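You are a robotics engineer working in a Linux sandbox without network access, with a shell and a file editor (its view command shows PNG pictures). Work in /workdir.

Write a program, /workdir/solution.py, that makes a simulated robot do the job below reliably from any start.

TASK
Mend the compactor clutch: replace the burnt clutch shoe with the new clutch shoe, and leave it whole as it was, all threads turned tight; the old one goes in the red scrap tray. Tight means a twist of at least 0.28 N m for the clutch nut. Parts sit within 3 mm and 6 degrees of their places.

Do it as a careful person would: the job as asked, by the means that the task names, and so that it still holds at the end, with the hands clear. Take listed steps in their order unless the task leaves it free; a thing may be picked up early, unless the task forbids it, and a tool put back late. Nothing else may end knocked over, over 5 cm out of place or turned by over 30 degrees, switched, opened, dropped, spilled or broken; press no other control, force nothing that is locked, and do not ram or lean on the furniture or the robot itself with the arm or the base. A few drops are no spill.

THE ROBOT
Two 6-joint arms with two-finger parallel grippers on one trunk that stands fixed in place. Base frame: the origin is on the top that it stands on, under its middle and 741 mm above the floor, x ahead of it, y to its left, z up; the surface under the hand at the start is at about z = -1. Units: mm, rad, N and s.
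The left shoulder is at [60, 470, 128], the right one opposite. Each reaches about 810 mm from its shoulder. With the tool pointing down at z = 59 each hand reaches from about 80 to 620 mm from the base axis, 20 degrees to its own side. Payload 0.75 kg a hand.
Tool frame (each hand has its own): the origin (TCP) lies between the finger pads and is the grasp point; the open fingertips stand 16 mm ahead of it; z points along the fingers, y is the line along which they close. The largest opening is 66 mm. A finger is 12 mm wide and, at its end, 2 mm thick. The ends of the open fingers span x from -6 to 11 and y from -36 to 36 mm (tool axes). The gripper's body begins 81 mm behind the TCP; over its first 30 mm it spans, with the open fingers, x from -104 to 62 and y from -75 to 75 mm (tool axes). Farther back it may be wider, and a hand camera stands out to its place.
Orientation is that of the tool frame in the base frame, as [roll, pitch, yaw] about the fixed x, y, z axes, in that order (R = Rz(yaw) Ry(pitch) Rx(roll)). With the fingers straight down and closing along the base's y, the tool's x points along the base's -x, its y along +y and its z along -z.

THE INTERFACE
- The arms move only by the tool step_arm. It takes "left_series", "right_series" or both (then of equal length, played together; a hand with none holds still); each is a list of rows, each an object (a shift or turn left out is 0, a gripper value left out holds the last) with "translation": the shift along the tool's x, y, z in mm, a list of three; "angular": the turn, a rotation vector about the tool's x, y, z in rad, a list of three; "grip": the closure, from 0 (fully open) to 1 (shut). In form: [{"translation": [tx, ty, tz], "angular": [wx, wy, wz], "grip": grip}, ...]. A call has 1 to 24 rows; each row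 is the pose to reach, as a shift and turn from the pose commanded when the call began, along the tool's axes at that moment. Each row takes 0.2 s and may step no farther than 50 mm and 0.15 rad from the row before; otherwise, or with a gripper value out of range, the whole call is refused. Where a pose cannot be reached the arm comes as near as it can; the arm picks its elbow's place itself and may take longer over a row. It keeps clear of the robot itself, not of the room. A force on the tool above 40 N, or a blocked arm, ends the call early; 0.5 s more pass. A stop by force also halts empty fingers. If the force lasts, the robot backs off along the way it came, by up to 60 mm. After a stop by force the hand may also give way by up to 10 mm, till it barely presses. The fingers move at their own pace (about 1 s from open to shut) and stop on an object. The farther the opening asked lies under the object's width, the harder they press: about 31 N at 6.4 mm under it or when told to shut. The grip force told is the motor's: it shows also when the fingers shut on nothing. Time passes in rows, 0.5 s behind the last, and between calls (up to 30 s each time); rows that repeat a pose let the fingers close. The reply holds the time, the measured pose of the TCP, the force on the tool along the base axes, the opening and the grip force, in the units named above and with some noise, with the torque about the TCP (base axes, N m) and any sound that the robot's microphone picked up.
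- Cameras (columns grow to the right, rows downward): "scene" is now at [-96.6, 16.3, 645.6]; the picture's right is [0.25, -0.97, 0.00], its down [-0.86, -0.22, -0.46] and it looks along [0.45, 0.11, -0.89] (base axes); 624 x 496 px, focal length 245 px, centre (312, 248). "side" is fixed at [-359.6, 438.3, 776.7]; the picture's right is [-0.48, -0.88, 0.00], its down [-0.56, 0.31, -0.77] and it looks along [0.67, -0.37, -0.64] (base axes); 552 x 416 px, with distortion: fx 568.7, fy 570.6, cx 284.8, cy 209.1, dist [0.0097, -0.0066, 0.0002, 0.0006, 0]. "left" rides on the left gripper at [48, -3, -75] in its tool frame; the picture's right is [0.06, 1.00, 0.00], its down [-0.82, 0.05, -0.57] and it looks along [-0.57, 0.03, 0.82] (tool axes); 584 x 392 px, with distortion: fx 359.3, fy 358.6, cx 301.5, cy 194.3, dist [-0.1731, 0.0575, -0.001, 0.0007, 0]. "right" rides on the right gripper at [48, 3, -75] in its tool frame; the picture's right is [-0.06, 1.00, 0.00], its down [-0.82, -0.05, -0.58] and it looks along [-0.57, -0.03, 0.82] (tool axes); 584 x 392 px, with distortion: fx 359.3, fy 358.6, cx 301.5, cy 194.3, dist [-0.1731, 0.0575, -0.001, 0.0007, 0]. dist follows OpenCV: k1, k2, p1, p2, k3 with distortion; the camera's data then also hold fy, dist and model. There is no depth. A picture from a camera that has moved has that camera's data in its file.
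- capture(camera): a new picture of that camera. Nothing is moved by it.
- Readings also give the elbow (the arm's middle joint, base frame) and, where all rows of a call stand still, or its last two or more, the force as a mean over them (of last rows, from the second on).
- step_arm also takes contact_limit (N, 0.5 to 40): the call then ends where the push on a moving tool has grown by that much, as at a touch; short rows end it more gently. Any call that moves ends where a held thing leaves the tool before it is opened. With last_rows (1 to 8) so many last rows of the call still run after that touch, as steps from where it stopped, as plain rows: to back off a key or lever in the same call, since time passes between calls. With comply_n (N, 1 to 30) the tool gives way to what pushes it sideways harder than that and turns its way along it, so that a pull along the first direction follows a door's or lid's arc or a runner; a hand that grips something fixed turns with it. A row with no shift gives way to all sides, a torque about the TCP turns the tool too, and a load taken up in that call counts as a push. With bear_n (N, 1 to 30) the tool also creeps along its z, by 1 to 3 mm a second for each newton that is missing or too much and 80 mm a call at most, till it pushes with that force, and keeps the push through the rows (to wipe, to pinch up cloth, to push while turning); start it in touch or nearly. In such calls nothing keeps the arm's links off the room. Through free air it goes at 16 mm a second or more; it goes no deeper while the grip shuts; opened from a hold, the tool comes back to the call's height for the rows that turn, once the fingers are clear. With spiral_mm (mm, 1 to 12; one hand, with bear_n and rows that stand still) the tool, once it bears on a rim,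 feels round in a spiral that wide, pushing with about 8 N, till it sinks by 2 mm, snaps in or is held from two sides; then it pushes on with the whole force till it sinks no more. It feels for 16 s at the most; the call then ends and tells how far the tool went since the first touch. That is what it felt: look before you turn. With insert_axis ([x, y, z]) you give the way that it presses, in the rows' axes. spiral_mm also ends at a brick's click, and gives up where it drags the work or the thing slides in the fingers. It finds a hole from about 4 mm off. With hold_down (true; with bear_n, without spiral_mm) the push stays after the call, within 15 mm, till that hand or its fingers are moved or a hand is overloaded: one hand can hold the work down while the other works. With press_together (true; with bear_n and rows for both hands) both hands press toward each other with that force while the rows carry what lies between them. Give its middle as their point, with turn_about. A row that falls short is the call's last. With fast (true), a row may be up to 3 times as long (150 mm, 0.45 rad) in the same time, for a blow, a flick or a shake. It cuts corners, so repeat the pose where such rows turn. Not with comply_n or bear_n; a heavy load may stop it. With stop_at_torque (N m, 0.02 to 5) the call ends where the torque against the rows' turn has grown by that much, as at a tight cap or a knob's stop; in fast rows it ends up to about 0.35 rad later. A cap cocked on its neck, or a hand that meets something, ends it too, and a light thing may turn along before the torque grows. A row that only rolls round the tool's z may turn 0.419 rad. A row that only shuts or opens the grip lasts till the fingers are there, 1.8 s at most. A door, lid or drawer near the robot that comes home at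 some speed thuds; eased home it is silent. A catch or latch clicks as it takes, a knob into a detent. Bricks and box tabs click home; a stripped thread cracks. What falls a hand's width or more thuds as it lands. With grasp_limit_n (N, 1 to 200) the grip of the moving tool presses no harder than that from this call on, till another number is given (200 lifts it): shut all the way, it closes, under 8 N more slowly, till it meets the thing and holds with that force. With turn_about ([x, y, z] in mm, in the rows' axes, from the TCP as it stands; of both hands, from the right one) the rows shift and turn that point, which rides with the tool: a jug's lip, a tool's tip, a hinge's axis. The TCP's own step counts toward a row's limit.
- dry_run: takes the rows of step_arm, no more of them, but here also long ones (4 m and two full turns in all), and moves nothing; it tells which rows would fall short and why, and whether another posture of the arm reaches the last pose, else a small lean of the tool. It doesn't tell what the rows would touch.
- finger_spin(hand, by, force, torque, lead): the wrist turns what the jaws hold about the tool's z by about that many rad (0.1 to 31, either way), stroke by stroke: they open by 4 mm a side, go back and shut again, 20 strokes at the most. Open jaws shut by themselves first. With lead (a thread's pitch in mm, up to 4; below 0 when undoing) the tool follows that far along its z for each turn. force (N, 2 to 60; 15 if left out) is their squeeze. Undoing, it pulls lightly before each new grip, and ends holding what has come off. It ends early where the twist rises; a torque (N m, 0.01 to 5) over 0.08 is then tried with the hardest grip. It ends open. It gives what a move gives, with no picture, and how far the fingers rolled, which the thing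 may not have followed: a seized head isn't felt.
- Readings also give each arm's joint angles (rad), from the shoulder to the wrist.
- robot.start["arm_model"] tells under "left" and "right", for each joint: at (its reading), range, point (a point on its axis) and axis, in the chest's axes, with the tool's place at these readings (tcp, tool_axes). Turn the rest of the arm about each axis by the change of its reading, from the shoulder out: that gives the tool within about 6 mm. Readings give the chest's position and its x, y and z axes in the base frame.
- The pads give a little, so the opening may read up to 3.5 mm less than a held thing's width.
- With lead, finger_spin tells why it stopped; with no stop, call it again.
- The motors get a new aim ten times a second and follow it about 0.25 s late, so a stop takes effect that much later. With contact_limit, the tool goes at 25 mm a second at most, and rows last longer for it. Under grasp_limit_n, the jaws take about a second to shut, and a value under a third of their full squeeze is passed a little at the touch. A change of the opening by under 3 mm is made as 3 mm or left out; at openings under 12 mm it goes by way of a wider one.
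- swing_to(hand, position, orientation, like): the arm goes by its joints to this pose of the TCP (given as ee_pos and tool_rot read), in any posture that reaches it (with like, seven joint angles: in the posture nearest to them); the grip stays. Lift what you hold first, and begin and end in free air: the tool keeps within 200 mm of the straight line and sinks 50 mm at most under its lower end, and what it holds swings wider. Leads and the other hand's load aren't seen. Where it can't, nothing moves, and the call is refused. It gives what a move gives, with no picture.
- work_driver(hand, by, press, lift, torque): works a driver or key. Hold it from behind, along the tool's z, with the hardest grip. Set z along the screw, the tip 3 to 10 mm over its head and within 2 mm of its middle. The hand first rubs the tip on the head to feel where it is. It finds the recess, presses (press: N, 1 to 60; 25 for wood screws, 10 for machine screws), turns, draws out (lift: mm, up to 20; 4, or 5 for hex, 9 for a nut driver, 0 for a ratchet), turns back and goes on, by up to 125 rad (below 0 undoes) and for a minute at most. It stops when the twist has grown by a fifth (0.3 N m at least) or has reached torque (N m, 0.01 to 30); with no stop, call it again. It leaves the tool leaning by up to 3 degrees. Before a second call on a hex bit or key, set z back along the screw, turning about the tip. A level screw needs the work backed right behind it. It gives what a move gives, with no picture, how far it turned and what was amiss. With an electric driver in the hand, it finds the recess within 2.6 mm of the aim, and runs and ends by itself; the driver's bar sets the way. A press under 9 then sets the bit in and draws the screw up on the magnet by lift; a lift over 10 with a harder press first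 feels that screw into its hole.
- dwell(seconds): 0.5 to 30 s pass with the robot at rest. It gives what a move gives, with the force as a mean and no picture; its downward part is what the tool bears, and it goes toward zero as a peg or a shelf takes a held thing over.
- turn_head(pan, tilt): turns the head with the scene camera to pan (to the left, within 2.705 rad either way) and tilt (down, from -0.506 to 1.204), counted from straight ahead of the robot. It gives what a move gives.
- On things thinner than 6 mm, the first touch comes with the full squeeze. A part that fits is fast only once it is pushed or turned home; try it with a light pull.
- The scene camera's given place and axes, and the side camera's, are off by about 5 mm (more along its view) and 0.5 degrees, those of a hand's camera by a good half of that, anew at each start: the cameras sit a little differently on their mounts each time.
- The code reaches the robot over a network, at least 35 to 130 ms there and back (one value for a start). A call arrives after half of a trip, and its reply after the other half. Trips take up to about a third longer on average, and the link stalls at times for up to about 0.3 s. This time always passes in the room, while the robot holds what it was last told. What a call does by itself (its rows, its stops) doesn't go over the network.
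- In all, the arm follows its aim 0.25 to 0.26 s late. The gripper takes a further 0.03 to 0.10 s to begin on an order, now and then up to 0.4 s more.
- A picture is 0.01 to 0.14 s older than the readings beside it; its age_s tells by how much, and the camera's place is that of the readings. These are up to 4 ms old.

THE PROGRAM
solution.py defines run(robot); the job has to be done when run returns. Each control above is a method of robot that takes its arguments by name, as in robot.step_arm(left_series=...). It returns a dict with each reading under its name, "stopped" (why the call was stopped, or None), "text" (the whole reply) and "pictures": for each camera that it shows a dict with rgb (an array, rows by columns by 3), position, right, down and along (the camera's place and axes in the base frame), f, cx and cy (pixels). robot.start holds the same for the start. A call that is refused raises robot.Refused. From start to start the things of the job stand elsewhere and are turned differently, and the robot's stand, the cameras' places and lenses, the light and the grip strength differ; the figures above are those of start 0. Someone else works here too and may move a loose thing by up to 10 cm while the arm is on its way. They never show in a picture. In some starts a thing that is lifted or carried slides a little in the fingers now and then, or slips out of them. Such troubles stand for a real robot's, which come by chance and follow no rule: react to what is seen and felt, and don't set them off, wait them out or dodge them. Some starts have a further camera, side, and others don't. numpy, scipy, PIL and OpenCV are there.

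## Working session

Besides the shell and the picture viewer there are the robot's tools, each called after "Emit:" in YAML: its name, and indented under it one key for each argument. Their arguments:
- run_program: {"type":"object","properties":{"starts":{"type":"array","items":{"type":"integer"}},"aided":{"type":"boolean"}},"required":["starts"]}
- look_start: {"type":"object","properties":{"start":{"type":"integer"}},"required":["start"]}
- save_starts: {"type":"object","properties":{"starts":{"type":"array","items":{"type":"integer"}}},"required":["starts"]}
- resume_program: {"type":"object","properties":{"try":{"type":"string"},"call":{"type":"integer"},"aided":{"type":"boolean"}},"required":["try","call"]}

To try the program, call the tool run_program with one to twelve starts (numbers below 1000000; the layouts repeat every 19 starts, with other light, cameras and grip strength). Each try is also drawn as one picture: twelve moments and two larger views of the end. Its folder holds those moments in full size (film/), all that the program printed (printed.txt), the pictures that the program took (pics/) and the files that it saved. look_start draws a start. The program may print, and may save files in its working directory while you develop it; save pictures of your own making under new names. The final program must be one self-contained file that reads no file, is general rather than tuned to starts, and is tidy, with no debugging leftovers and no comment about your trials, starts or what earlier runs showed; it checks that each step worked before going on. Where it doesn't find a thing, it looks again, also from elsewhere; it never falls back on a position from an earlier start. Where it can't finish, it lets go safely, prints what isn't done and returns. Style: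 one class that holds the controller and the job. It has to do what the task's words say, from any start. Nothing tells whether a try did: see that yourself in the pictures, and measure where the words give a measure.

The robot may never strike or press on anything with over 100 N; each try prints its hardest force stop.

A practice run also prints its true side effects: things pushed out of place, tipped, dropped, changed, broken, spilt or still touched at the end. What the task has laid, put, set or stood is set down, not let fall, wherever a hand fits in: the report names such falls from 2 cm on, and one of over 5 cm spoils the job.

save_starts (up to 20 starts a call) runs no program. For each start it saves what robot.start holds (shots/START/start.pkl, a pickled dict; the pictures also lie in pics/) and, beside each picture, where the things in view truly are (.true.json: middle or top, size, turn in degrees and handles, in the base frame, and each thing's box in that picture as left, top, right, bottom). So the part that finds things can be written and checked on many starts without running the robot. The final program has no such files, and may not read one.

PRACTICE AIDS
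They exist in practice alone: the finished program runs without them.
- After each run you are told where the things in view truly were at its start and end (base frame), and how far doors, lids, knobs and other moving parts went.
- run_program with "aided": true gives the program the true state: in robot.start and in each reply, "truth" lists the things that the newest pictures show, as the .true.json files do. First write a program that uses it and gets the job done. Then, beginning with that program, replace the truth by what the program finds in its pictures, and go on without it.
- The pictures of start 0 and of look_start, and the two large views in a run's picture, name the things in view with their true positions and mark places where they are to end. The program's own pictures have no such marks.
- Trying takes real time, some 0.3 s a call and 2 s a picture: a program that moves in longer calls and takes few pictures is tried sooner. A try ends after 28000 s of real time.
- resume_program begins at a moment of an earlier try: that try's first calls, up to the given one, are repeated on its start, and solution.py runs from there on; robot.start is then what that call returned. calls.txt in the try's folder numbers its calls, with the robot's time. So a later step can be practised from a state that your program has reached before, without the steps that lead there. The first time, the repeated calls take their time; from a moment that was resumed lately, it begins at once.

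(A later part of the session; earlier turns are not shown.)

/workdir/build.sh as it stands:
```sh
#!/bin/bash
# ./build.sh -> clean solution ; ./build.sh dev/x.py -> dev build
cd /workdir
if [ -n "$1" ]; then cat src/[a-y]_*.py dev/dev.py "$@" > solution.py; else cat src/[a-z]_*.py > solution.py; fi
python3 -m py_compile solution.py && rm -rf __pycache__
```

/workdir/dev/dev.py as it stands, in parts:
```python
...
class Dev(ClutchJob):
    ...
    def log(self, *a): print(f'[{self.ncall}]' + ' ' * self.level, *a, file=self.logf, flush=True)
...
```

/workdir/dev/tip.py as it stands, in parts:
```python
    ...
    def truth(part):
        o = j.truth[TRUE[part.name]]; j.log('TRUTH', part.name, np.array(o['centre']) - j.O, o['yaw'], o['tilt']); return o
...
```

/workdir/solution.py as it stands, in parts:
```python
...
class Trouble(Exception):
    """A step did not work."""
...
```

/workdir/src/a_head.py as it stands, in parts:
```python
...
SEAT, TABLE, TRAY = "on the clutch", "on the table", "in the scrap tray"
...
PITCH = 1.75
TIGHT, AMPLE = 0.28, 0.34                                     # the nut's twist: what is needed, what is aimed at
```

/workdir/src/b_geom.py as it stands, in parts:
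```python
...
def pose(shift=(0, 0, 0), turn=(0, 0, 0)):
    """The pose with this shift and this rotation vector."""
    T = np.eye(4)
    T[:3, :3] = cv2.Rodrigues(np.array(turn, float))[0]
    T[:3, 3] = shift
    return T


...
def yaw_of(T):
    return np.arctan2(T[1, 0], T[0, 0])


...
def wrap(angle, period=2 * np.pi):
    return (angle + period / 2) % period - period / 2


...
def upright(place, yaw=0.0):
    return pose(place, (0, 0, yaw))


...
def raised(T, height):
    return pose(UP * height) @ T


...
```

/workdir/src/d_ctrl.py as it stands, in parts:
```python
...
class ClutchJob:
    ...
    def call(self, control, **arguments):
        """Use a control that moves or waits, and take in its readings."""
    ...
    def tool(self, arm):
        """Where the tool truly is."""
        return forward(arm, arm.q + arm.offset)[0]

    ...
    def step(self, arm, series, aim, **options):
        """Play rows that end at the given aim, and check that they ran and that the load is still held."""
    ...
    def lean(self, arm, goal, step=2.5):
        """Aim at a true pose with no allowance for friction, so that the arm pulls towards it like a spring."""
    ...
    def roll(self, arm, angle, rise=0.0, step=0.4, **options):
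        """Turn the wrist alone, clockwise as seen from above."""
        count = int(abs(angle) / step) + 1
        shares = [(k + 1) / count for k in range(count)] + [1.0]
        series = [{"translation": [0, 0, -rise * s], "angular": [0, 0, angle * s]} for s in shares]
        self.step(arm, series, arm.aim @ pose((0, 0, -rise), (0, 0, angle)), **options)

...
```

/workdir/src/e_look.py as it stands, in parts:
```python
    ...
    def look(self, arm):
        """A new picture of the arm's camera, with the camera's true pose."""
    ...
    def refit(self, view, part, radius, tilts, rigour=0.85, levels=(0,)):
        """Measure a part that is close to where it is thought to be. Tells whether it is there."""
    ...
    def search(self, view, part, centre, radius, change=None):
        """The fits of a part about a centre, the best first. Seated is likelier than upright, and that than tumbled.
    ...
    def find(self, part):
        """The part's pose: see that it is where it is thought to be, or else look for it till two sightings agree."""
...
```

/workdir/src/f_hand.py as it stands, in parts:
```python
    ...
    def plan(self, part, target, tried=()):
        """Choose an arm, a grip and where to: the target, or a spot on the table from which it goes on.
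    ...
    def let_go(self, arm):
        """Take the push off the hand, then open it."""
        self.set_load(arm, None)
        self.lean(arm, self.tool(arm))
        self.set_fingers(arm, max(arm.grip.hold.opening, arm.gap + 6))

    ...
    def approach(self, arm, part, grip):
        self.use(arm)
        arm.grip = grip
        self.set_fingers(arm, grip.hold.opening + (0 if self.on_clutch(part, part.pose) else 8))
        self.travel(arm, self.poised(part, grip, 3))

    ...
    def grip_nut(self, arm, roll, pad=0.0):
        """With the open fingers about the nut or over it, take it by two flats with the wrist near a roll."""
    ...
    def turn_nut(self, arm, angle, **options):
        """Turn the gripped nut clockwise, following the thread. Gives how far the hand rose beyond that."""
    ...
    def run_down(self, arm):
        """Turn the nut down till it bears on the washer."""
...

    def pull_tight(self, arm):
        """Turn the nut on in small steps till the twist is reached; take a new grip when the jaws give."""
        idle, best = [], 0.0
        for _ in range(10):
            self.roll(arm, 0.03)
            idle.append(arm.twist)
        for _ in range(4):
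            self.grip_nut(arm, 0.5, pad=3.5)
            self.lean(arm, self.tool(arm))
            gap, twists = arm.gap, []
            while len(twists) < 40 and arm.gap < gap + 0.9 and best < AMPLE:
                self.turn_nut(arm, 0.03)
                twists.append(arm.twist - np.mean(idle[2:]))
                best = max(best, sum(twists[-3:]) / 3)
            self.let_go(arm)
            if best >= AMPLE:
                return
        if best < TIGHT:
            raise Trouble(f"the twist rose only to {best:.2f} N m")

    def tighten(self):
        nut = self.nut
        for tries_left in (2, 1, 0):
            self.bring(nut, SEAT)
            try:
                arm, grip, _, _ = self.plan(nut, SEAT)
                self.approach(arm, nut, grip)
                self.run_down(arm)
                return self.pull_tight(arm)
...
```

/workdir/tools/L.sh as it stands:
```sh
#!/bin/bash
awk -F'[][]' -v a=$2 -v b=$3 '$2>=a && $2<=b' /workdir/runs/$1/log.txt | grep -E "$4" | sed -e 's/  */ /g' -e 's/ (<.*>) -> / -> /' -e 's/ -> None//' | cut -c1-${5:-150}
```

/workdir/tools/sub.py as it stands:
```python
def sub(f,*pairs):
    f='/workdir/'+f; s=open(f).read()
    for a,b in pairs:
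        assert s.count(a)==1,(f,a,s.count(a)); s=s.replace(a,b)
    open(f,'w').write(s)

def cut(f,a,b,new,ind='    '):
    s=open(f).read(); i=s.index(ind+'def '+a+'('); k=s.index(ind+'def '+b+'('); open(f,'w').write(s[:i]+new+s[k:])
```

Emit:
resume_program:
  try: "038_start1076"
  call: 512
  aided: true

```text
start 1076: the program ran to its end; ended at 1128 s after 244 calls; force stops 0; side effects: none; picture: runs/039_start1076/film.png
truly, at the start (base frame, mm): clutch shoe middle [134.0, -227.0, 4.0], turned 48.0 degrees; clutch drum middle [267.0, -47.0, 73.0], turned -105.0 degrees; belt sheave middle [267.0, -47.0, 91.0], turned -105.0 degrees; cup washer middle [267.0, -47.0, 107.0], turned -105.0 degrees; clutch nut middle [267.0, -47.0, 116.0], turned -105.0 degrees; red scrap tray top [420.0, 222.0, -2.0], turned -101.0 degrees; leaflet middle [488.0, -207.0, 127.0], turned -100.0 degrees; spanner middle [311.0, -292.0, 13.0], turned -104.0 degrees; scrap tray middle [420.0, 222.0, 11.0], turned -101.0 degrees
truly, at the end (base frame, mm): clutch shoe middle [229.0, -38.0, 50.0], turned 165.0 degrees; clutch drum middle [266.0, -47.0, 73.0], turned -104.0 degrees; belt sheave middle [266.0, -48.0, 91.0], turned -104.0 degrees; cup washer middle [266.0, -47.0, 107.0], turned -169.0 degrees; clutch nut middle [267.0, -47.0, 116.0], turned 134.0 degrees; burnt clutch shoe middle [418.0, 224.0, 8.0], turned -100.0 degrees; red scrap tray top [421.0, 222.0, -2.0], turned -101.0 degrees; leaflet middle [488.0, -207.0, 127.0], turned -100.0 degrees; spanner middle [311.0, -292.0, 13.0], turned -104.0 degrees; scrap tray middle [421.0, 222.0, 11.0], turned -101.0 degrees
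idle 0.032857142857142856 0.021523598819027667 back -0.03571428571428571
run down true yaw 139.0 seen 78.2 [267.0, -47.0, 116.0]
   0.22/18.3 0.32/18.3 0.38/18.5 0.37/18.8 0.34/19.0 0.31/19.2 0.26/19.5 0.27/19.7
slow pad 3.5 true yaw 137.0 seen 76.3 [267.0, -47.0, 116.0]
   0.25/18.3 0.37/18.3 0.30/18.8 0.33/19.0 0.30/19.2 0.26/19.5 0.25/19.7 0.23/19.9
slow pad 3.5 true yaw 136.0 seen 75.9 [267.0, -47.0, 116.0]
   0.20/18.3 0.35/18.3 0.31/18.6 0.30/18.9 0.27/19.0 0.28/19.3 0.26/19.5 0.27/19.7
slow pad 2 true yaw 135.0 seen 75.6 [267.0, -47.0, 116.0]
   0.19/18.2 0.30/18.3 0.34/18.5 0.30/18.8 0.33/19.0 0.30/19.2 0.32/19.5 0.29/19.7
slow pad 5 true yaw 134.0 seen 73.7 [267.0, -47.0, 116.0]
   0.26 19.7
quick 0.2 {} true yaw 134.0 seen 74.1 [267.0, -47.0, 116.0]
   0.24 20.4
quick 0.3 {} true yaw 134.0 seen 73.9 [267.0, -47.0, 116.0]
   0.32 20.7
quick 0.41 {} true yaw 134.0 seen 73.4 [267.0, -47.0, 116.0]
   0.21 20.9
quick 0.41 {} true yaw 134.0 seen 73.6 [267.0, -47.0, 116.0]
   0.22 20.9
quick 0.41 {} true yaw 134.0 seen 73.8 [267.0, -47.0, 116.0]
time: 1128.4
left_ee_pos: [288.6, 450.8, 300.1]
left_tool_rot: [-3.121, -0.032, -3.07]
left_contact_force: [0.8, 0.4, 0.0]
left_mean force: [0.75, -0.09, 0.5]
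left_torque: [0.02, 0.04, -0.04]
left_finger_gap: 65.8
left_gripper_force: 0.1
left_joint angles: [0.063, -0.382, 0.0, 1.714, 0.026, 1.838, 0
spin true yaw 134.0 seen 73.4 [267.0, -47.0, 116.0]
```

```bash
cd /workdir && cat > dev/twist2.py <<'E'
class Tw(Dev):
    def yaw(self):
        self.refit(self.look(self.arm), self.nut, 1.5, (0.005, 0.005))
        y = yaw_of(self.nut.pose)
        if not hasattr(self, 'y0'): self.y0 = y; self.t0 = self.truth['clutch nut']['yaw']
        return '=> %.1f (true %d)' % (-np.degrees(wrap(y - self.y0, np.pi / 3)), self.t0 - self.truth['clutch nut']['yaw'])
    def slow(self, arm, pad, n=7, da=0.03, show=True):
        self.grip_nut(arm, 0.5, pad=pad); self.lean(arm, self.tool(arm)); out = []; r0 = arm.roll; g0 = arm.gap
        for _ in range(n):
            self.roll(arm, da); out.append((arm.twist, arm.gap - g0, np.degrees(r0 - arm.roll)))
        self.nut.pose = self.nut.pose @ upright((0, 0, 0), (arm.roll - r0) + np.sign(da) * (arm.gap - g0) / 8)
        self.let_go(arm); print('pad', pad, *[f'{a*100:.0f}/{b*10:.0f}/{c:.1f}' for a, b, c in out if show], self.yaw())
    def steps(self):
        yield 's', self.survey
        yield 't', self.test
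    def test(self):
        nut = self.nut; nut.pose = self.find(nut)
        arm, grip, _, _ = self.plan(nut, SEAT); self.approach(arm, nut, grip)
        self.refit(self.look(arm), nut, 6, (0.015, 0.015))
        self.slow(arm, 3.5, 0)
        for pads in ([3.5] * 3, [5] * 3, [6.5] * 2):
            self.slow(arm, 4, 9, -0.03)
            for pad in pads: self.slow(arm, pad, 11 if pad is pads[0] and not getattr(self, 'k', 0) == pad else 7); self.k = pad
def run(robot):
    Tw(robot).run()
E
./build.sh dev/twist2.py
```

```text
(no output)
```

Emit:
run_program:
  starts: [1076,69]
  aided: true

```text
start 1076: the program ran to its end; ended at 282 s after 244 calls; force stops 0; side effects: none; picture: runs/040_start1076/film.png
truly, at the start (base frame, mm): clutch shoe middle [134.0, -227.0, 4.0], turned 48.0 degrees; clutch drum middle [267.0, -47.0, 73.0], turned -105.0 degrees; belt sheave middle [267.0, -47.0, 91.0], turned -105.0 degrees; cup washer middle [267.0, -47.0, 107.0], turned -105.0 degrees; clutch nut middle [267.0, -47.0, 116.0], turned -105.0 degrees; red scrap tray top [420.0, 222.0, -2.0], turned -101.0 degrees; leaflet middle [488.0, -207.0, 127.0], turned -100.0 degrees; spanner middle [311.0, -292.0, 13.0], turned -104.0 degrees; scrap tray middle [420.0, 222.0, 11.0], turned -101.0 degrees
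truly, at the end (base frame, mm): clutch shoe middle [134.0, -227.0, 4.0], turned 48.0 degrees; clutch drum middle [267.0, -47.0, 73.0], turned -106.0 degrees; belt sheave middle [267.0, -47.0, 91.0], turned -106.0 degrees; cup washer middle [267.0, -47.0, 107.0], turned -107.0 degrees; clutch nut middle [267.0, -47.0, 116.0], turned -110.0 degrees; red scrap tray top [420.0, 222.0, -2.0], turned -101.0 degrees; spanner middle [311.0, -292.0, 13.0], turned -104.0 degrees; leaflet middle [488.0, -207.0, 127.0], turned -100.0 degrees; scrap tray middle [420.0, 222.0, 11.0], turned -101.0 degrees
pad 3.5 => -0.0 (true 0)
pad 4 -11/0/-1.0 -21/0/-2.9 -29/0/-4.1 -27/2/-5.6 -32/5/-7.5 -28/7/-9.3 -23/9/-11.1 -31/12/-12.9 -28/13/-14.5 => -3.9 (true -4)
pad 3.5 22/1/1.0 32/1/2.4 31/6/4.0 34/7/5.7 28/8/7.6 29/11/9.3 35/13/11.1 27/15/13.1 31/15/14.5 34/18/16.6 30/20/17.9 => -2.7 (true -2)
pad 3.5 18/0/1.0 27/0/2.5 34/3/4.4 28/6/6.3 32/7/7.9 30/10/9.5 27/12/11.6 => -0.1 (true 0)
pad 3.5 28/0/0.8 31/3/2.5 35/6/4.1 31/7/5.7 32/10/7.5 28/12/9.4 24/14/11.1 => 0.7 (true 0)
pad 4 -19/0/-0.8 -29/0/-2.7 -31/5/-4.5 -31/5/-5.7 -26/7/-7.4 -29/9/-9.4 -27/12/-11.0 -25/13/-12.8 -28/14/-14.4 => -1.9 (true -2)
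pad 5 20/0/1.0 28/1/2.6 32/1/4.2 36/1/6.0 29/6/7.7 30/7/9.6 36/8/11.1 31/10/12.8 31/13/14.5 32/14/16.3 31/15/18.2 => 4.1 (true 4)
pad 5 23/1/1.0 33/1/2.7 30/6/4.3 26/6/5.7 31/8/7.3 26/11/9.3 30/13/11.1 => 4.5 (true 5)
pad 5 27/0/0.7 36/0/2.4 37/5/4.2 31/6/5.8 30/9/7.5 27/12/9.5 34/13/11.2 => 5.7 (true 5)
pad 4 -19/0/-0.8 -28/1/-2.5 -31/3/-4.1 -28/6/-5.6 -33/8/-7.3 -28/10/-9.1 -28/13/-11.0 -23/14/-12.8 -27/15/-14.2 => 3.3 (true 3)
pad 6.5 22/1/0.8 30/1/2.7 29/4/4.3 28/6/6.2 27/8/7.9 27/8/9.3 24/11/11.2 22/13/12.9 27/15/14.8 30/17/16.3 26/18/18.0 => 4.5 (true 4)
pad 6.5 21/1/0.7 30/1/2.3 30/3/4.1 28/6/6.0 31/8/7.8 24/8/9.5 30/11/11.2 => 5.5 (true 5)

start 69: the program ran to its end; ended at 297 s after 237 calls; force stops 0; side effects: none; picture: runs/040_start69/film.png
truly, at the start (base frame, mm): clutch shoe middle [134.0, -227.0, 4.0], turned 48.0 degrees; clutch drum middle [267.0, -47.0, 73.0], turned -105.0 degrees; belt sheave middle [267.0, -47.0, 91.0], turned -105.0 degrees; cup washer middle [267.0, -47.0, 107.0], turned -105.0 degrees; clutch nut middle [267.0, -47.0, 116.0], turned -105.0 degrees; red scrap tray top [420.0, 222.0, -2.0], turned -101.0 degrees; leaflet middle [488.0, -207.0, 127.0], turned -100.0 degrees; spanner middle [311.0, -292.0, 13.0], turned -104.0 degrees; scrap tray middle [420.0, 222.0, 11.0], turned -101.0 degrees
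truly, at the end (base frame, mm): clutch shoe middle [134.0, -227.0, 4.0], turned 48.0 degrees; clutch drum middle [267.0, -47.0, 73.0], turned -108.0 degrees; belt sheave middle [267.0, -47.0, 91.0], turned -108.0 degrees; cup washer middle [267.0, -47.0, 107.0], turned -112.0 degrees; clutch nut middle [267.0, -47.0, 116.0], turned -118.0 degrees; red scrap tray top [420.0, 222.0, -2.0], turned -101.0 degrees; spanner middle [311.0, -292.0, 13.0], turned -104.0 degrees; leaflet middle [488.0, -207.0, 127.0], turned -100.0 degrees; scrap tray middle [420.0, 222.0, 11.0], turned -101.0 degrees
pad 3.5 => -0.0 (true 0)
pad 4 -23/0/-1.1 -25/0/-2.8 -26/0/-4.4 -23/0/-6.1 -22/0/-7.7 -21/0/-10.0 -20/0/-11.4 -19/0/-13.0 -16/0/-14.7 => -14.3 (true -15)
pad 3.5 20/0/1.1 21/0/2.9 20/0/4.6 27/0/6.1 25/0/8.0 29/4/9.5 29/4/11.4 27/4/12.8 27/4/14.6 26/4/16.4 33/4/18.1 => 2.8 (true 3)
pad 3.5 33/0/1.1 44/0/2.5 45/4/4.2 45/4/5.8 53/4/7.5 46/4/9.1 50/4/11.1 => 10.8 (true 11)
pad 3.5 38/4/0.5 42/4/2.0 45/4/3.9 52/7/5.6 53/7/7.3 50/7/8.7 44/11/10.9 => 14.5 (true 14)
pad 4 -33/0/-0.8 -44/4/-2.5 -41/4/-4.1 -40/4/-5.8 -43/4/-7.4 -32/4/-9.3 -39/4/-11.1 -33/4/-12.8 -31/4/-14.4 => 1.8 (true 1)
pad 5 26/0/0.6 33/0/2.1 38/0/4.1 44/4/5.7 47/4/7.5 46/4/9.1 53/4/11.0 52/4/12.5 50/4/14.5 51/7/15.9 51/7/18.0 => 14.0 (true 14)
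pad 5 29/0/0.8 36/0/2.3 46/4/3.8 58/7/6.0 42/7/7.4 51/7/9.0 51/11/11.0 => 16.7 (true 16)
pad 5 31/0/0.8 41/0/2.2 48/4/4.1 55/4/5.4 47/7/7.2 46/7/9.0 50/11/11.0 => 19.2 (true 19)
pad 4 -25/0/-0.6 -42/4/-2.5 -49/4/-3.8 -50/4/-5.7 -47/4/-7.2 -49/4/-9.0 -41/4/-10.7 -46/4/-12.3 -42/4/-14.3 => 7.9 (true 8)
pad 6.5 25/0/0.6 36/0/2.7 35/4/4.1 44/4/5.8 46/4/7.4 44/7/9.5 39/7/11.1 42/7/12.7 34/11/14.2 38/11/16.4 40/14/18.1 => 11.9 (true 11)
pad 6.5 22/0/0.7 29/0/2.3 43/4/4.2 42/4/5.6 39/4/7.6 44/7/9.0 38/7/11.0 => 13.6 (true 13)
```

```bash
cd /workdir; cat > dev/twist3.py <<'E'
class Tw3(Tw):
    def rock(self, arm, pad, pattern, calls=1, dz=0, **k):
        self.grip_nut(arm, 0.5, pad=pad); self.lean(arm, raised(self.tool(arm), dz)); g0 = arm.gap; out = []
        for _ in range(calls):
            self.step(arm, [{'angular': [0, 0, a]} for a in pattern], arm.aim @ pose(turn=(0, 0, pattern[-1])), **k)
            out.append(f'{arm.twist*100:.0f}/{(arm.gap-g0)*10:.0f}')
            self.roll(arm, -pattern[-1])
        self.let_go(arm); print('rock', pad, pattern[:6], dz, k, *out, self.yaw())
    def hold(self, arm, pad, t):
        self.grip_nut(arm, 0.5, pad=pad); self.lean(arm, self.tool(arm)); g0 = arm.gap; out = []
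        self.roll(arm, 0.08); out.append(f'{arm.twist*100:.0f}/{(arm.gap-g0)*10:.0f}')
        for _ in range(3):
            self.call('dwell', seconds=t); out.append(f'{arm.twist*100:.0f}/{(arm.gap-g0)*10:.0f}')
        self.let_go(arm); print('hold', pad, *out, self.yaw())
    def loosen(self, arm):
        while -wrap(yaw_of(self.nut.pose) - self.y0, np.pi / 3) > -0.02: self.slow(arm, 5, 4, -0.06, False)
    def test(self):
        nut = self.nut; nut.pose = self.find(nut)
        arm, grip, _, _ = self.plan(nut, SEAT); self.approach(arm, nut, grip)
        self.refit(self.look(arm), nut, 6, (0.015, 0.015))
        self.slow(arm, 3.5, 0)
        self.hold(arm, 5, 5)
        for _ in range(3): self.rock(arm, 5, ([0.14] * 3 + [0] * 3) * 3 + [0.14] * 3)
        self.loosen(arm)
        for _ in range(3): self.rock(arm, 5, ([0.3] * 2 + [0] * 2) * 5 + [0.3] * 2)
        self.loosen(arm)
        for _ in range(3): self.rock(arm, 5, list(np.arange(1, 25) * 0.006))
        self.loosen(arm)
        for pad in (2, 2, 3.5, 3.5, 4.5, 4.5, 5.5, 5.5): self.rock(arm, pad, ([0.14] * 3 + [0] * 3) * 3 + [0.14] * 3)
def run(robot):
    Tw3(robot).run()
E
sed -i 's/pattern\[:6\]/np.round(pattern[:4],2)/' dev/twist3.py
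./build.sh dev/twist2.py dev/twist3.py
```

```text
(no output)
```

Emit:
run_program:
  starts: [1076,71]
  aided: true

```text
start 1076: the program ran to its end; ended at 359 s after 246 calls; force stops 0; side effects: none; picture: runs/041_start1076/film.png
truly, at the start (base frame, mm): clutch shoe middle [134.0, -227.0, 4.0], turned 48.0 degrees; clutch drum middle [267.0, -47.0, 73.0], turned -105.0 degrees; belt sheave middle [267.0, -47.0, 91.0], turned -105.0 degrees; cup washer middle [267.0, -47.0, 107.0], turned -105.0 degrees; clutch nut middle [267.0, -47.0, 116.0], turned -105.0 degrees; red scrap tray top [420.0, 222.0, -2.0], turned -101.0 degrees; leaflet middle [488.0, -207.0, 127.0], turned -100.0 degrees; spanner middle [311.0, -292.0, 13.0], turned -104.0 degrees; scrap tray middle [420.0, 222.0, 11.0], turned -101.0 degrees
truly, at the end (base frame, mm): clutch shoe middle [134.0, -227.0, 4.0], turned 48.0 degrees; clutch drum middle [267.0, -47.0, 73.0], turned -106.0 degrees; belt sheave middle [267.0, -47.0, 91.0], turned -106.0 degrees; cup washer middle [267.0, -47.0, 107.0], turned -108.0 degrees; clutch nut middle [267.0, -47.0, 116.0], turned -106.0 degrees; red scrap tray top [420.0, 222.0, -2.0], turned -101.0 degrees; spanner middle [311.0, -292.0, 13.0], turned -104.0 degrees; leaflet middle [488.0, -207.0, 127.0], turned -100.0 degrees; scrap tray middle [420.0, 222.0, 11.0], turned -101.0 degrees
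pad 3.5 => -0.0 (true 0)
hold 5 31/3 19/3 18/1 13/1 => 1.2 (true 1)
rock 5 [0.14 0.14 0.14 0.  ] 0 {} 27/6 => 1.7 (true 2)
rock 5 [0.14 0.14 0.14 0.  ] 0 {} 30/7 => 2.3 (true 2)
rock 5 [0.14 0.14 0.14 0.  ] 0 {} 25/6 => 2.6 (true 2)
pad 5 => 0.9 (true 1)
pad 5 => -9.3 (true -10)
rock 5 [0.3 0.3 0.  0. ] 0 {} 30/17 => -7.7 (true -8)
rock 5 [0.3 0.3 0.  0. ] 0 {} 32/15 => -4.5 (true -5)
rock 5 [0.3 0.3 0.  0. ] 0 {} 29/18 => -3.3 (true -3)
rock 5 [0.01 0.01 0.02 0.02] 0 {} 30/6 => -2.6 (true -3)
rock 5 [0.01 0.01 0.02 0.02] 0 {} 32/8 => -1.9 (true -2)
rock 5 [0.01 0.01 0.02 0.02] 0 {} 29/7 => -1.3 (true -1)
rock 2 [0.14 0.14 0.14 0.  ] 0 {} 26/6 => -0.8 (true -1)
rock 2 [0.14 0.14 0.14 0.  ] 0 {} 27/7 => -0.7 (true -1)
rock 3.5 [0.14 0.14 0.14 0.  ] 0 {} 35/7 => -0.5 (true 0)
rock 3.5 [0.14 0.14 0.14 0.  ] 0 {} 31/7 => -0.0 (true 0)
rock 4.5 [0.14 0.14 0.14 0.  ] 0 {} 29/8 => 0.3 (true 0)
rock 4.5 [0.14 0.14 0.14 0.  ] 0 {} 34/8 => 0.8 (true 1)
rock 5.5 [0.14 0.14 0.14 0.  ] 0 {} 26/8 => 1.1 (true 1)
rock 5.5 [0.14 0.14 0.14 0.  ] 0 {} 31/8 => 1.5 (true 1)

start 71: the program ran to its end; ended at 341 s after 240 calls; force stops 0; side effects: none; picture: runs/041_start71/film.png
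truly, at the start (base frame, mm): clutch shoe middle [95.0, 37.0, 4.0], turned -110.0 degrees; clutch drum middle [252.0, 99.0, 73.0], turned -75.0 degrees; belt sheave middle [252.0, 99.0, 91.0], turned -75.0 degrees; cup washer middle [252.0, 99.0, 107.0], turned -75.0 degrees; clutch nut middle [252.0, 99.0, 116.0], turned -75.0 degrees; red scrap tray top [254.0, 410.0, -2.0], turned -71.0 degrees; scrap tray middle [254.0, 410.0, 11.0], turned -71.0 degrees; leaflet middle [533.0, 162.0, 127.0], turned -76.0 degrees
truly, at the end (base frame, mm): clutch shoe middle [95.0, 37.0, 4.0], turned -110.0 degrees; clutch drum middle [252.0, 99.0, 73.0], turned -77.0 degrees; belt sheave middle [252.0, 99.0, 91.0], turned -77.0 degrees; cup washer middle [252.0, 99.0, 107.0], turned -79.0 degrees; clutch nut middle [252.0, 99.0, 116.0], turned -81.0 degrees; red scrap tray top [254.0, 410.0, -2.0], turned -71.0 degrees; scrap tray middle [254.0, 410.0, 11.0], turned -71.0 degrees; leaflet middle [533.0, 162.0, 127.0], turned -76.0 degrees
pad 3.5 => -0.0 (true 0)
hold 5 25/3 16/3 14/0 17/0 => 1.1 (true 2)
rock 5 [0.14 0.14 0.14 0.  ] 0 {} 31/6 => 1.6 (true 2)
rock 5 [0.14 0.14 0.14 0.  ] 0 {} 28/6 => 2.2 (true 3)
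rock 5 [0.14 0.14 0.14 0.  ] 0 {} 25/3 => 2.6 (true 3)
pad 5 => -6.7 (true -6)
rock 5 [0.3 0.3 0.  0. ] 0 {} 31/13 => -2.2 (true -2)
rock 5 [0.3 0.3 0.  0. ] 0 {} 26/16 => -0.7 (true 0)
rock 5 [0.3 0.3 0.  0. ] 0 {} 31/16 => 1.8 (true 2)
pad 5 => -8.0 (true -7)
rock 5 [0.01 0.01 0.02 0.02] 0 {} 32/3 => -6.4 (true -6)
rock 5 [0.01 0.01 0.02 0.02] 0 {} 28/3 => -3.8 (true -3)
rock 5 [0.01 0.01 0.02 0.02] 0 {} 36/6 => -1.6 (true -1)
rock 2 [0.14 0.14 0.14 0.  ] 0 {} 31/6 => 0.8 (true 1)
rock 2 [0.14 0.14 0.14 0.  ] 0 {} 27/6 => 2.2 (true 3)
rock 3.5 [0.14 0.14 0.14 0.  ] 0 {} 35/8 => 3.2 (true 3)
rock 3.5 [0.14 0.14 0.14 0.  ] 0 {} 29/8 => 3.6 (true 4)
rock 4.5 [0.14 0.14 0.14 0.  ] 0 {} 29/8 => 4.3 (true 5)
rock 4.5 [0.14 0.14 0.14 0.  ] 0 {} 31/6 => 4.8 (true 5)
rock 5.5 [0.14 0.14 0.14 0.  ] 0 {} 28/6 => 5.4 (true 6)
rock 5.5 [0.14 0.14 0.14 0.  ] 0 {} 25/8 => 5.9 (true 6)
```

```bash
cd /workdir && cat > dev/twist4.py <<'E'
class Tw4(Tw3):
    def stroke(self, arm, pad, angle, step, lean=0):
        self.grip_nut(arm, 0.5, pad=pad); self.lean(arm, self.tool(arm)); g0 = arm.gap; r0 = arm.roll
        n = int(angle / step / 22) + 1
        for _ in range(n): self.roll(arm, angle / n, step=step)
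        t, g = arm.twist, arm.gap - g0
        self.nut.pose = self.nut.pose @ upright((0, 0, 0), min(0, (arm.roll - r0) + g / 6.5))
        self.let_go(arm); return self.yaw().split()[1] + f'({t*100:.0f})'
    def slow(self, *a):
        import io, contextlib
        with contextlib.redirect_stdout(io.StringIO()): super().slow(*a)
    def test(self):
        nut = self.nut; nut.pose = self.find(nut)
        arm, grip, _, _ = self.plan(nut, SEAT); self.approach(arm, nut, grip)
        self.refit(self.look(arm), nut, 6, (0.015, 0.015))
        self.slow(arm, 3.5, 0)
        for k in ((4.5, 0.25, 0.012), (4.5, 0.25, 0.08), (4.5, 0.25, 0.4), (3, 0.25, 0.012), (5.5, 0.25, 0.012), (4.5, 0.2, 0.003)):
            self.loosen(arm)
            print(k, self.yaw().split()[1], '|', *[self.stroke(arm, *k) for _ in range(7)])
def run(robot):
    Tw4(robot).run()
E
./build.sh dev/twist2.py dev/twist3.py dev/twist4.py
```

```text
(no output)
```

Emit:
run_program:
  starts: [1076,71]
  aided: true

```text
start 1076: the program ran to its end; ended at 810 s after 634 calls; force stops 0; side effects: none; picture: runs/042_start1076/film.png
truly, at the start (base frame, mm): clutch shoe middle [134.0, -227.0, 4.0], turned 48.0 degrees; clutch drum middle [267.0, -47.0, 73.0], turned -105.0 degrees; belt sheave middle [267.0, -47.0, 91.0], turned -105.0 degrees; cup washer middle [267.0, -47.0, 107.0], turned -105.0 degrees; clutch nut middle [267.0, -47.0, 116.0], turned -105.0 degrees; red scrap tray top [420.0, 222.0, -2.0], turned -101.0 degrees; leaflet middle [488.0, -207.0, 127.0], turned -100.0 degrees; spanner middle [311.0, -292.0, 13.0], turned -104.0 degrees; scrap tray middle [420.0, 222.0, 11.0], turned -101.0 degrees
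truly, at the end (base frame, mm): clutch shoe middle [134.0, -227.0, 4.0], turned 48.0 degrees; clutch drum middle [267.0, -47.0, 73.0], turned -113.0 degrees; belt sheave middle [267.0, -47.0, 91.0], turned -113.0 degrees; cup washer middle [267.0, -47.0, 107.0], turned -122.0 degrees; clutch nut middle [267.0, -47.0, 116.0], turned -111.0 degrees; red scrap tray top [420.0, 222.0, -2.0], turned -101.0 degrees; spanner middle [311.0, -292.0, 13.0], turned -104.0 degrees; leaflet middle [488.0, -207.0, 127.0], turned -100.0 degrees; scrap tray middle [420.0, 222.0, 11.0], turned -101.0 degrees
(4.5, 0.25, 0.012) -10.9 | -5.3(32) -4.6(28) -3.1(31) -2.0(29) -0.1(31) 0.9(32) 1.8(32)
(4.5, 0.25, 0.08) -1.6 | -1.4(21) -1.0(35) -1.5(32) -0.4(33) -0.0(25) 0.3(34) -0.1(36)
(4.5, 0.25, 0.4) -1.4 | -1.2(31) 0.1(35) -1.6(35) 0.5(32) 0.9(22) -0.3(27) 1.0(32)
(3, 0.25, 0.012) -10.1 | -6.1(24) -4.9(28) -4.1(22) -3.2(19) -2.6(28) -0.1(27) -1.0(29)
(5.5, 0.25, 0.012) -1.4 | 0.5(31) 1.1(29) 1.8(35) 2.0(32) 2.7(26) 3.9(26) 4.1(31)
(4.5, 0.2, 0.003) -9.8 | -7.1(29) -4.0(31) -1.6(26) 1.0(28) 3.2(29) 5.0(30) 6.7(29)

start 71: the program ran to its end; ended at 853 s after 693 calls; force stops 0; side effects: none; picture: runs/042_start71/film.png
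truly, at the start (base frame, mm): clutch shoe middle [95.0, 37.0, 4.0], turned -110.0 degrees; clutch drum middle [252.0, 99.0, 73.0], turned -75.0 degrees; belt sheave middle [252.0, 99.0, 91.0], turned -75.0 degrees; cup washer middle [252.0, 99.0, 107.0], turned -75.0 degrees; clutch nut middle [252.0, 99.0, 116.0], turned -75.0 degrees; red scrap tray top [254.0, 410.0, -2.0], turned -71.0 degrees; scrap tray middle [254.0, 410.0, 11.0], turned -71.0 degrees; leaflet middle [533.0, 162.0, 127.0], turned -76.0 degrees
truly, at the end (base frame, mm): clutch shoe middle [95.0, 37.0, 4.0], turned -110.0 degrees; clutch drum middle [252.0, 99.0, 73.0], turned -80.0 degrees; belt sheave middle [252.0, 99.0, 91.0], turned -80.0 degrees; cup washer middle [251.0, 99.0, 107.0], turned -86.0 degrees; clutch nut middle [252.0, 99.0, 116.0], turned -87.0 degrees; red scrap tray top [254.0, 410.0, -2.0], turned -71.0 degrees; scrap tray middle [254.0, 410.0, 11.0], turned -71.0 degrees; leaflet middle [533.0, 162.0, 127.0], turned -76.0 degrees
(4.5, 0.25, 0.012) -10.6 | 0.7(28) 2.1(27) 3.9(28) 5.1(27) 6.6(31) 7.8(29) 8.6(22)
(4.5, 0.25, 0.08) -6.4 | 3.9(29) 3.8(28) 4.8(32) 4.7(30) 5.1(27) 5.6(28) 6.1(31)
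(4.5, 0.25, 0.4) -1.5 | 0.3(34) 4.6(34) 4.8(31) 5.3(34) 5.5(33) 5.9(33) 6.1(31)
(3, 0.25, 0.012) -4.4 | -1.6(35) -1.0(23) -0.5(27) 0.8(30) 1.4(27) 2.1(23) 3.0(27)
(5.5, 0.25, 0.012) -1.3 | -0.3(29) 0.7(31) 1.3(29) 2.1(33) 2.4(25) 2.6(30) 3.7(31)
(4.5, 0.2, 0.003) -1.3 | 1.2(34) 3.5(29) 5.2(28) 7.1(28) 8.2(30) 9.8(31) 11.5(28)
```

```bash
cd /workdir; tools/L.sh 038_start1076 30 125 "see nut|turn_nut" 140 | cut -d'|' -f1 | cut -c1-70 | head -20; python3 - <<'E'
exec(open('/workdir/tools/sub.py').read())
cut('/workdir/src/f_hand.py','pull_tight','tighten','''    def pull_tight(self, arm):
        """Turn the nut on slowly till the twist is ample.

        Weak jaws give before that, but the nut still follows them a little at each stroke. What it
        gains from then on is reckoned from how far it is seen to turn.
        """
        idle, yaws, gained = [], [], 0.0
        for _ in range(10):
            self.roll(arm, 0.03)
            idle.append(arm.twist)
        for stroke in range(16):
            self.grip_nut(arm, 0.5, pad=4.6)
            yaws.append(yaw_of(self.nut.pose))
            if stroke > 1:
                gained += STIFFNESS * wrap(yaws[-2] - yaws[-1], np.pi / 3)
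            self.lean(arm, self.tool(arm))
            gap, twists, reached = arm.gap, [], 0.0
            while len(twists) < 40 and arm.gap < gap + 1.2 and reached < AMPLE:
                self.turn_nut(arm, 0.03, step=0.003)
                twists.append(arm.twist - np.mean(idle[2:]))
                reached = sum(twists[-3:]) / 3 + gained
            self.let_go(arm)
            if reached >= AMPLE:
                return
        if reached < TIGHT:
            raise Trouble(f"the twist rose only to {reached:.2f} N m")

''')
sub('src/a_head.py',("TIGHT, AMPLE = 0.28, 0.34                                     # the nut's twist: what is needed, what is aimed at\n",
"TIGHT, AMPLE = 0.28, 0.39                                     # the nut's twist: what is needed, what is aimed at\nSTIFFNESS = 0.5                                               # how it grows at least, for each rad on the washer\n"))
E
./build.sh; grep -n "STIFFNESS" solution.py
cat > dev/twist5.py <<'E'
class Tw5(Tw4):
    """Backs a tight nut off by a third of a turn, and has the job's own steps tighten it again."""
    def test(self):
        nut = self.nut; nut.pose = self.find(nut)
        arm, grip, _, _ = self.plan(nut, SEAT); self.approach(arm, nut, grip)
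        self.refit(self.look(arm), nut, 6, (0.015, 0.015))
        self.slow(arm, 3.5, 0)
        for _ in range(2):
            self.grip_nut(arm, -1); F = self.reading[arm.name + '_gripper_force']; self.lean(arm, self.tool(arm)); self.turn_nut(arm, -2.1); self.let_go(arm)
            print('grip', F, 'loosened', self.yaw())
        self.run_down(arm); print('run down', self.yaw()); t = self.reading['time']
        self.pull_tight(arm); print('tight', self.yaw(), 'in %.0f s' % (self.reading['time'] - t))
def run(robot):
    Tw5(robot).run()
E
./build.sh dev/twist2.py dev/twist3.py dev/twist4.py dev/twist5.py
```

```text
[33] see nut:up sup 0.68 n 71 [ -0.2 0.2 117.9] y74.4 t0.3
[40] see nut sup 0.90 n 105 [ -0.2 0. 117.6] y74.7 t0.1
[42] see nut sup 0.91 n 101 [ 0. 0.4 117.4] y75.0 t0.1
[50] turn_nut -5.28 -> 0.62 
[54] see nut sup 0.91 n 115 [ 0.3 0.6 118.7] y15.6 t0.1
[58] turn_nut -5.27 -> 0.19 
[62] see nut sup 0.92 n 121 [ -0.1 0.6 120.4] y-43.7 t0.1
[67] turn_nut -5.26 -> 0.31 
[71] see nut sup 0.87 n 116 [ 0.2 0.7 122.3] y-103.7 t0.1
[75] turn_nut -5.26 -> 0.42 
[79] see nut sup 0.90 n 118 [ -0.2 0.9 123.9] y-163.7 t0.1
[84] turn_nut -5.25 -> 0.23 
[88] see nut sup 0.90 n 121 [ 0. 0.6 124.8] y136.6 t0.1
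[93] turn_nut -5.25 -> 0.23 
[98] see nut sup 0.90 n 119 [ 0.3 0.5 126.3] y76.6 t0.1
[102] turn_nut -5.25 -> -0.18 
[107] see nut sup 0.92 n 122 [ 0.1 0.7 127.8] y16.8 t0.1
[111] turn_nut -5.25 -> 1.70 
[119] see nut sup 0.95 n 86 [ -23.2 -148.5 17.2] y119.3 t0.7
58:STIFFNESS = 0.5                                               # how it grows at least, for each rad on the washer
1766:                gained += STIFFNESS * wrap(yaws[-2] - yaws[-1], np.pi / 3)
```

Emit:
run_program:
  starts: [1076,71,69,14]
  aided: true

```text
start 1076: the program ran to its end; ended at 349 s after 193 calls; force stops 0; side effects: none; picture: runs/043_start1076/film.png
truly, at the start (base frame, mm): clutch shoe middle [134.0, -227.0, 4.0], turned 48.0 degrees; clutch drum middle [267.0, -47.0, 73.0], turned -105.0 degrees; belt sheave middle [267.0, -47.0, 91.0], turned -105.0 degrees; cup washer middle [267.0, -47.0, 107.0], turned -105.0 degrees; clutch nut middle [267.0, -47.0, 116.0], turned -105.0 degrees; red scrap tray top [420.0, 222.0, -2.0], turned -101.0 degrees; leaflet middle [488.0, -207.0, 127.0], turned -100.0 degrees; spanner middle [311.0, -292.0, 13.0], turned -104.0 degrees; scrap tray middle [420.0, 222.0, 11.0], turned -101.0 degrees
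truly, at the end (base frame, mm): clutch shoe middle [134.0, -227.0, 4.0], turned 48.0 degrees; clutch drum middle [267.0, -47.0, 73.0], turned -111.0 degrees; belt sheave middle [267.0, -47.0, 91.0], turned -111.0 degrees; cup washer middle [266.0, -47.0, 107.0], turned -118.0 degrees; clutch nut middle [267.0, -47.0, 116.0], turned -114.0 degrees; red scrap tray top [420.0, 222.0, -2.0], turned -101.0 degrees; spanner middle [311.0, -292.0, 13.0], turned -104.0 degrees; leaflet middle [488.0, -207.0, 127.0], turned -100.0 degrees; scrap tray middle [420.0, 222.0, 11.0], turned -101.0 degrees
grip 19.6 loosened => 2.2 (true -118)
grip 19.7 loosened => 2.5 (true -238)
run down => -8.8 (true -9)
tight => 9.9 (true 9) in 209 s

start 71: the program ran to its end; ended at 289 s after 165 calls; force stops 0; side effects: none; picture: runs/043_start71/film.png
truly, at the start (base frame, mm): clutch shoe middle [95.0, 37.0, 4.0], turned -110.0 degrees; clutch drum middle [252.0, 99.0, 73.0], turned -75.0 degrees; belt sheave middle [252.0, 99.0, 91.0], turned -75.0 degrees; cup washer middle [252.0, 99.0, 107.0], turned -75.0 degrees; clutch nut middle [252.0, 99.0, 116.0], turned -75.0 degrees; red scrap tray top [254.0, 410.0, -2.0], turned -71.0 degrees; scrap tray middle [254.0, 410.0, 11.0], turned -71.0 degrees; leaflet middle [533.0, 162.0, 127.0], turned -76.0 degrees
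truly, at the end (base frame, mm): clutch shoe middle [95.0, 37.0, 4.0], turned -110.0 degrees; clutch drum middle [252.0, 99.0, 73.0], turned -81.0 degrees; belt sheave middle [252.0, 99.0, 91.0], turned -81.0 degrees; cup washer middle [252.0, 99.0, 107.0], turned -87.0 degrees; clutch nut middle [252.0, 99.0, 116.0], turned -84.0 degrees; red scrap tray top [254.0, 410.0, -2.0], turned -71.0 degrees; scrap tray middle [254.0, 410.0, 11.0], turned -71.0 degrees; leaflet middle [533.0, 162.0, 127.0], turned -76.0 degrees
grip 21.5 loosened => 2.0 (true -118)
grip 22.2 loosened => 2.6 (true -238)
run down => -6.5 (true -7)
tight => 9.2 (true 9) in 173 s

start 69: the program ran to its end; ended at 188 s after 107 calls; force stops 0; side effects: none; picture: runs/043_start69/film.png
truly, at the start (base frame, mm): clutch shoe middle [134.0, -227.0, 4.0], turned 48.0 degrees; clutch drum middle [267.0, -47.0, 73.0], turned -105.0 degrees; belt sheave middle [267.0, -47.0, 91.0], turned -105.0 degrees; cup washer middle [267.0, -47.0, 107.0], turned -105.0 degrees; clutch nut middle [267.0, -47.0, 116.0], turned -105.0 degrees; red scrap tray top [420.0, 222.0, -2.0], turned -101.0 degrees; leaflet middle [488.0, -207.0, 127.0], turned -100.0 degrees; spanner middle [311.0, -292.0, 13.0], turned -104.0 degrees; scrap tray middle [420.0, 222.0, 11.0], turned -101.0 degrees
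truly, at the end (base frame, mm): clutch shoe middle [134.0, -227.0, 4.0], turned 48.0 degrees; clutch drum middle [267.0, -47.0, 73.0], turned -106.0 degrees; belt sheave middle [267.0, -47.0, 91.0], turned -106.0 degrees; cup washer middle [267.0, -47.0, 107.0], turned -108.0 degrees; clutch nut middle [267.0, -47.0, 116.0], turned -104.0 degrees; red scrap tray top [420.0, 222.0, -2.0], turned -101.0 degrees; spanner middle [311.0, -292.0, 13.0], turned -104.0 degrees; leaflet middle [488.0, -207.0, 127.0], turned -100.0 degrees; scrap tray middle [420.0, 222.0, 11.0], turned -101.0 degrees
grip 33.7 loosened => 0.6 (true -120)
grip 33.0 loosened => 0.9 (true -239)
run down => -7.1 (true -8)
tight => -0.4 (true -1) in 43 s

start 14: the program ran to its end; ended at 259 s after 140 calls; force stops 0; side effects: none; picture: runs/043_start14/film.png
truly, at the start (base frame, mm): clutch shoe middle [95.0, 37.0, 4.0], turned -110.0 degrees; clutch drum middle [252.0, 99.0, 73.0], turned -75.0 degrees; belt sheave middle [252.0, 99.0, 91.0], turned -75.0 degrees; cup washer middle [252.0, 99.0, 107.0], turned -75.0 degrees; clutch nut middle [252.0, 99.0, 116.0], turned -75.0 degrees; red scrap tray top [254.0, 410.0, -2.0], turned -71.0 degrees; scrap tray middle [254.0, 410.0, 11.0], turned -71.0 degrees; leaflet middle [533.0, 162.0, 127.0], turned -76.0 degrees
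truly, at the end (base frame, mm): clutch shoe middle [95.0, 37.0, 4.0], turned -110.0 degrees; clutch drum middle [252.0, 99.0, 73.0], turned -82.0 degrees; belt sheave middle [252.0, 99.0, 91.0], turned -82.0 degrees; cup washer middle [252.0, 99.0, 107.0], turned -88.0 degrees; clutch nut middle [252.0, 99.0, 116.0], turned -88.0 degrees; red scrap tray top [254.0, 410.0, -2.0], turned -71.0 degrees; scrap tray middle [254.0, 410.0, 11.0], turned -71.0 degrees; leaflet middle [533.0, 162.0, 127.0], turned -76.0 degrees
grip 28.1 loosened => 1.1 (true -119)
grip 27.7 loosened => 0.9 (true -239)
run down => -9.0 (true -9)
tight => 14.1 (true 13) in 128 s
```

```bash
cd /workdir && python3 - <<'E'
import re
for s in (69,14,1076):
    t=open(f'/workdir/runs/043_start{s}/log.txt').read()
    t=t[t.index('> run_down'):]
    print('==',s); out=''
    for l in t.split('\n'):
        if 'see nut' in l: out+='\n y'+re.search(r' y(\S+)',l)[1]+' z'+re.search(r'(\S+)\] y',l)[1]+':'
        elif 'turn_nut' in l: m=re.search(r'F\[(.*?)\] Tz(\S+) gap(\S+?)/',l); out+=f' {float(m[2])*100:.0f}/{m[3]}'
        elif '!!' in l: out+=' '+l[:170]
    print(out[:1300])
E
grep -h "torque grew" runs/038_*/log.txt | sed 's/.*torque grew/torque grew/' | cut -c1-60 | head -12; grep -rh -i "thread\|turns" runs/0[0-2]*/printed.txt 2>/dev/null | cut -c1-260 | sort | uniq | head -8
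```

```text
== 69

 y14.4 z118.6: [74]   !! step_arm stopped in row 19 (right hand): the torque grew by the amount asked; the commanded pose is now the measured one -27/18.0
 y142.2 z117.4:
 y142.4 z117.4: 20/18.0 24/18.0 38/18.0 36/18.0 45/18.4 44/18.4 46/18.4
 y135.5 z117.4:
== 14
torque grew by the amount asked; the commanded pose is now t
torque grew by the amount asked; the commanded pose is now t
torque grew by the amount asked; the commanded pose is now t
torque grew by the amount asked; the commanded pose is now t
torque grew by the amount asked; the commanded pose is now t
torque grew by the amount asked; the commanded pose is now t
torque grew by the amount asked; the commanded pose is now t
torque grew by the amount asked; the commanded pose is now t
torque grew by the amount asked; the commanded pose is now t
torque grew by the amount asked; the commanded pose is now t
torque grew by the amount asked; the commanded pose is now t
torque grew by the amount asked; the commanded pose is now tTraceback (most recent call last):
  File "<stdin>", line 7, in <module>
TypeError: 'NoneType' object is not subscriptable
```

```bash
cd /workdir && cat > tools/tw.py <<'E'
import re,sys,glob
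for d in sorted(glob.glob('/workdir/runs/'+sys.argv[1])):
    t=open(d+'/log.txt').read()
    if '> run_down' not in t: continue
    t=t[t.rindex('torque grew')-200:]
    print('==',d[14:],end=''); out=''
    for l in t.split('\n')[1:]:
        if 'see nut' in l: out+='\n y'+re.search(r' y(\S+)',l)[1]+':'
        elif 'turn_nut' in l: m=re.search(r'Tz(\S+) gap(\S+?)/',l); out+=f' {float(m[1])*100:.0f}'
    print(out[:int(sys.argv[2])])
E
python3 tools/tw.py '043_*' 520
```

```text
== 043_start1076 -25
 y83.8:
 y84.1: 21 18 24 26 23 24 28 31 31
 y78.8: 19 29 24 24 22 27 30 26
 y75.8: 27 27 36 31 30 35 26
 y73.2: 19 26 29 34 27 26 28 26
 y70.4: 28 27 31 31 28 29 33
 y68.2: 24 29 30 28 29 26 28
 y66.0: 20 33 33 31
 y65.1:
== 043_start14 -23
 y112.5:
 y112.9: 17 18 31 34 29 37 34 45 43 37 43 38 35 38
 y99.4: 26 30 38 37 31 38 31 32 35 32
 y93.6: 21 28 37 43 46
 y89.5:
== 043_start69 -27
 y142.2:
 y142.4: 20 24 38 36 45 44 46
 y135.5:
== 043_start71 -27
 y110.2:
 y110.4: 16 22 24 33 28 33 25 26 28
 y106.6: 19 28 37 33 38 31 32 29 34
 y101.7: 19 27 30 27 28 24 31 26 32
 y98.8: 21 19 23 22 28 26 28 23
 y96.4: 21 27 27 37 32 35
 y94.5:
```

```bash
cd /workdir; cat > dev/twist6.py <<'E'
class Tw6(Tw4):
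    def test(self):
        nut = self.nut; nut.pose = self.find(nut)
        arm, grip, _, _ = self.plan(nut, SEAT); self.approach(arm, nut, grip)
        self.refit(self.look(arm), nut, 6, (0.015, 0.015))
        self.slow(arm, 3.5, 0); out = []
        for _ in range(22):
            s = self.stroke(arm, 4.6, 0.2, 0.003); out.append('%d%s' % (self.t0 - self.truth['clutch nut']['yaw'], s[s.index('('):]))
        print(*out)
        for _ in range(6): Tw.slow(self, arm, 4.6, 5, -0.05)
def run(robot):
    Tw6(robot).run()
E
./build.sh dev/twist2.py dev/twist3.py dev/twist4.py dev/twist6.py
```

```text
(no output)
```

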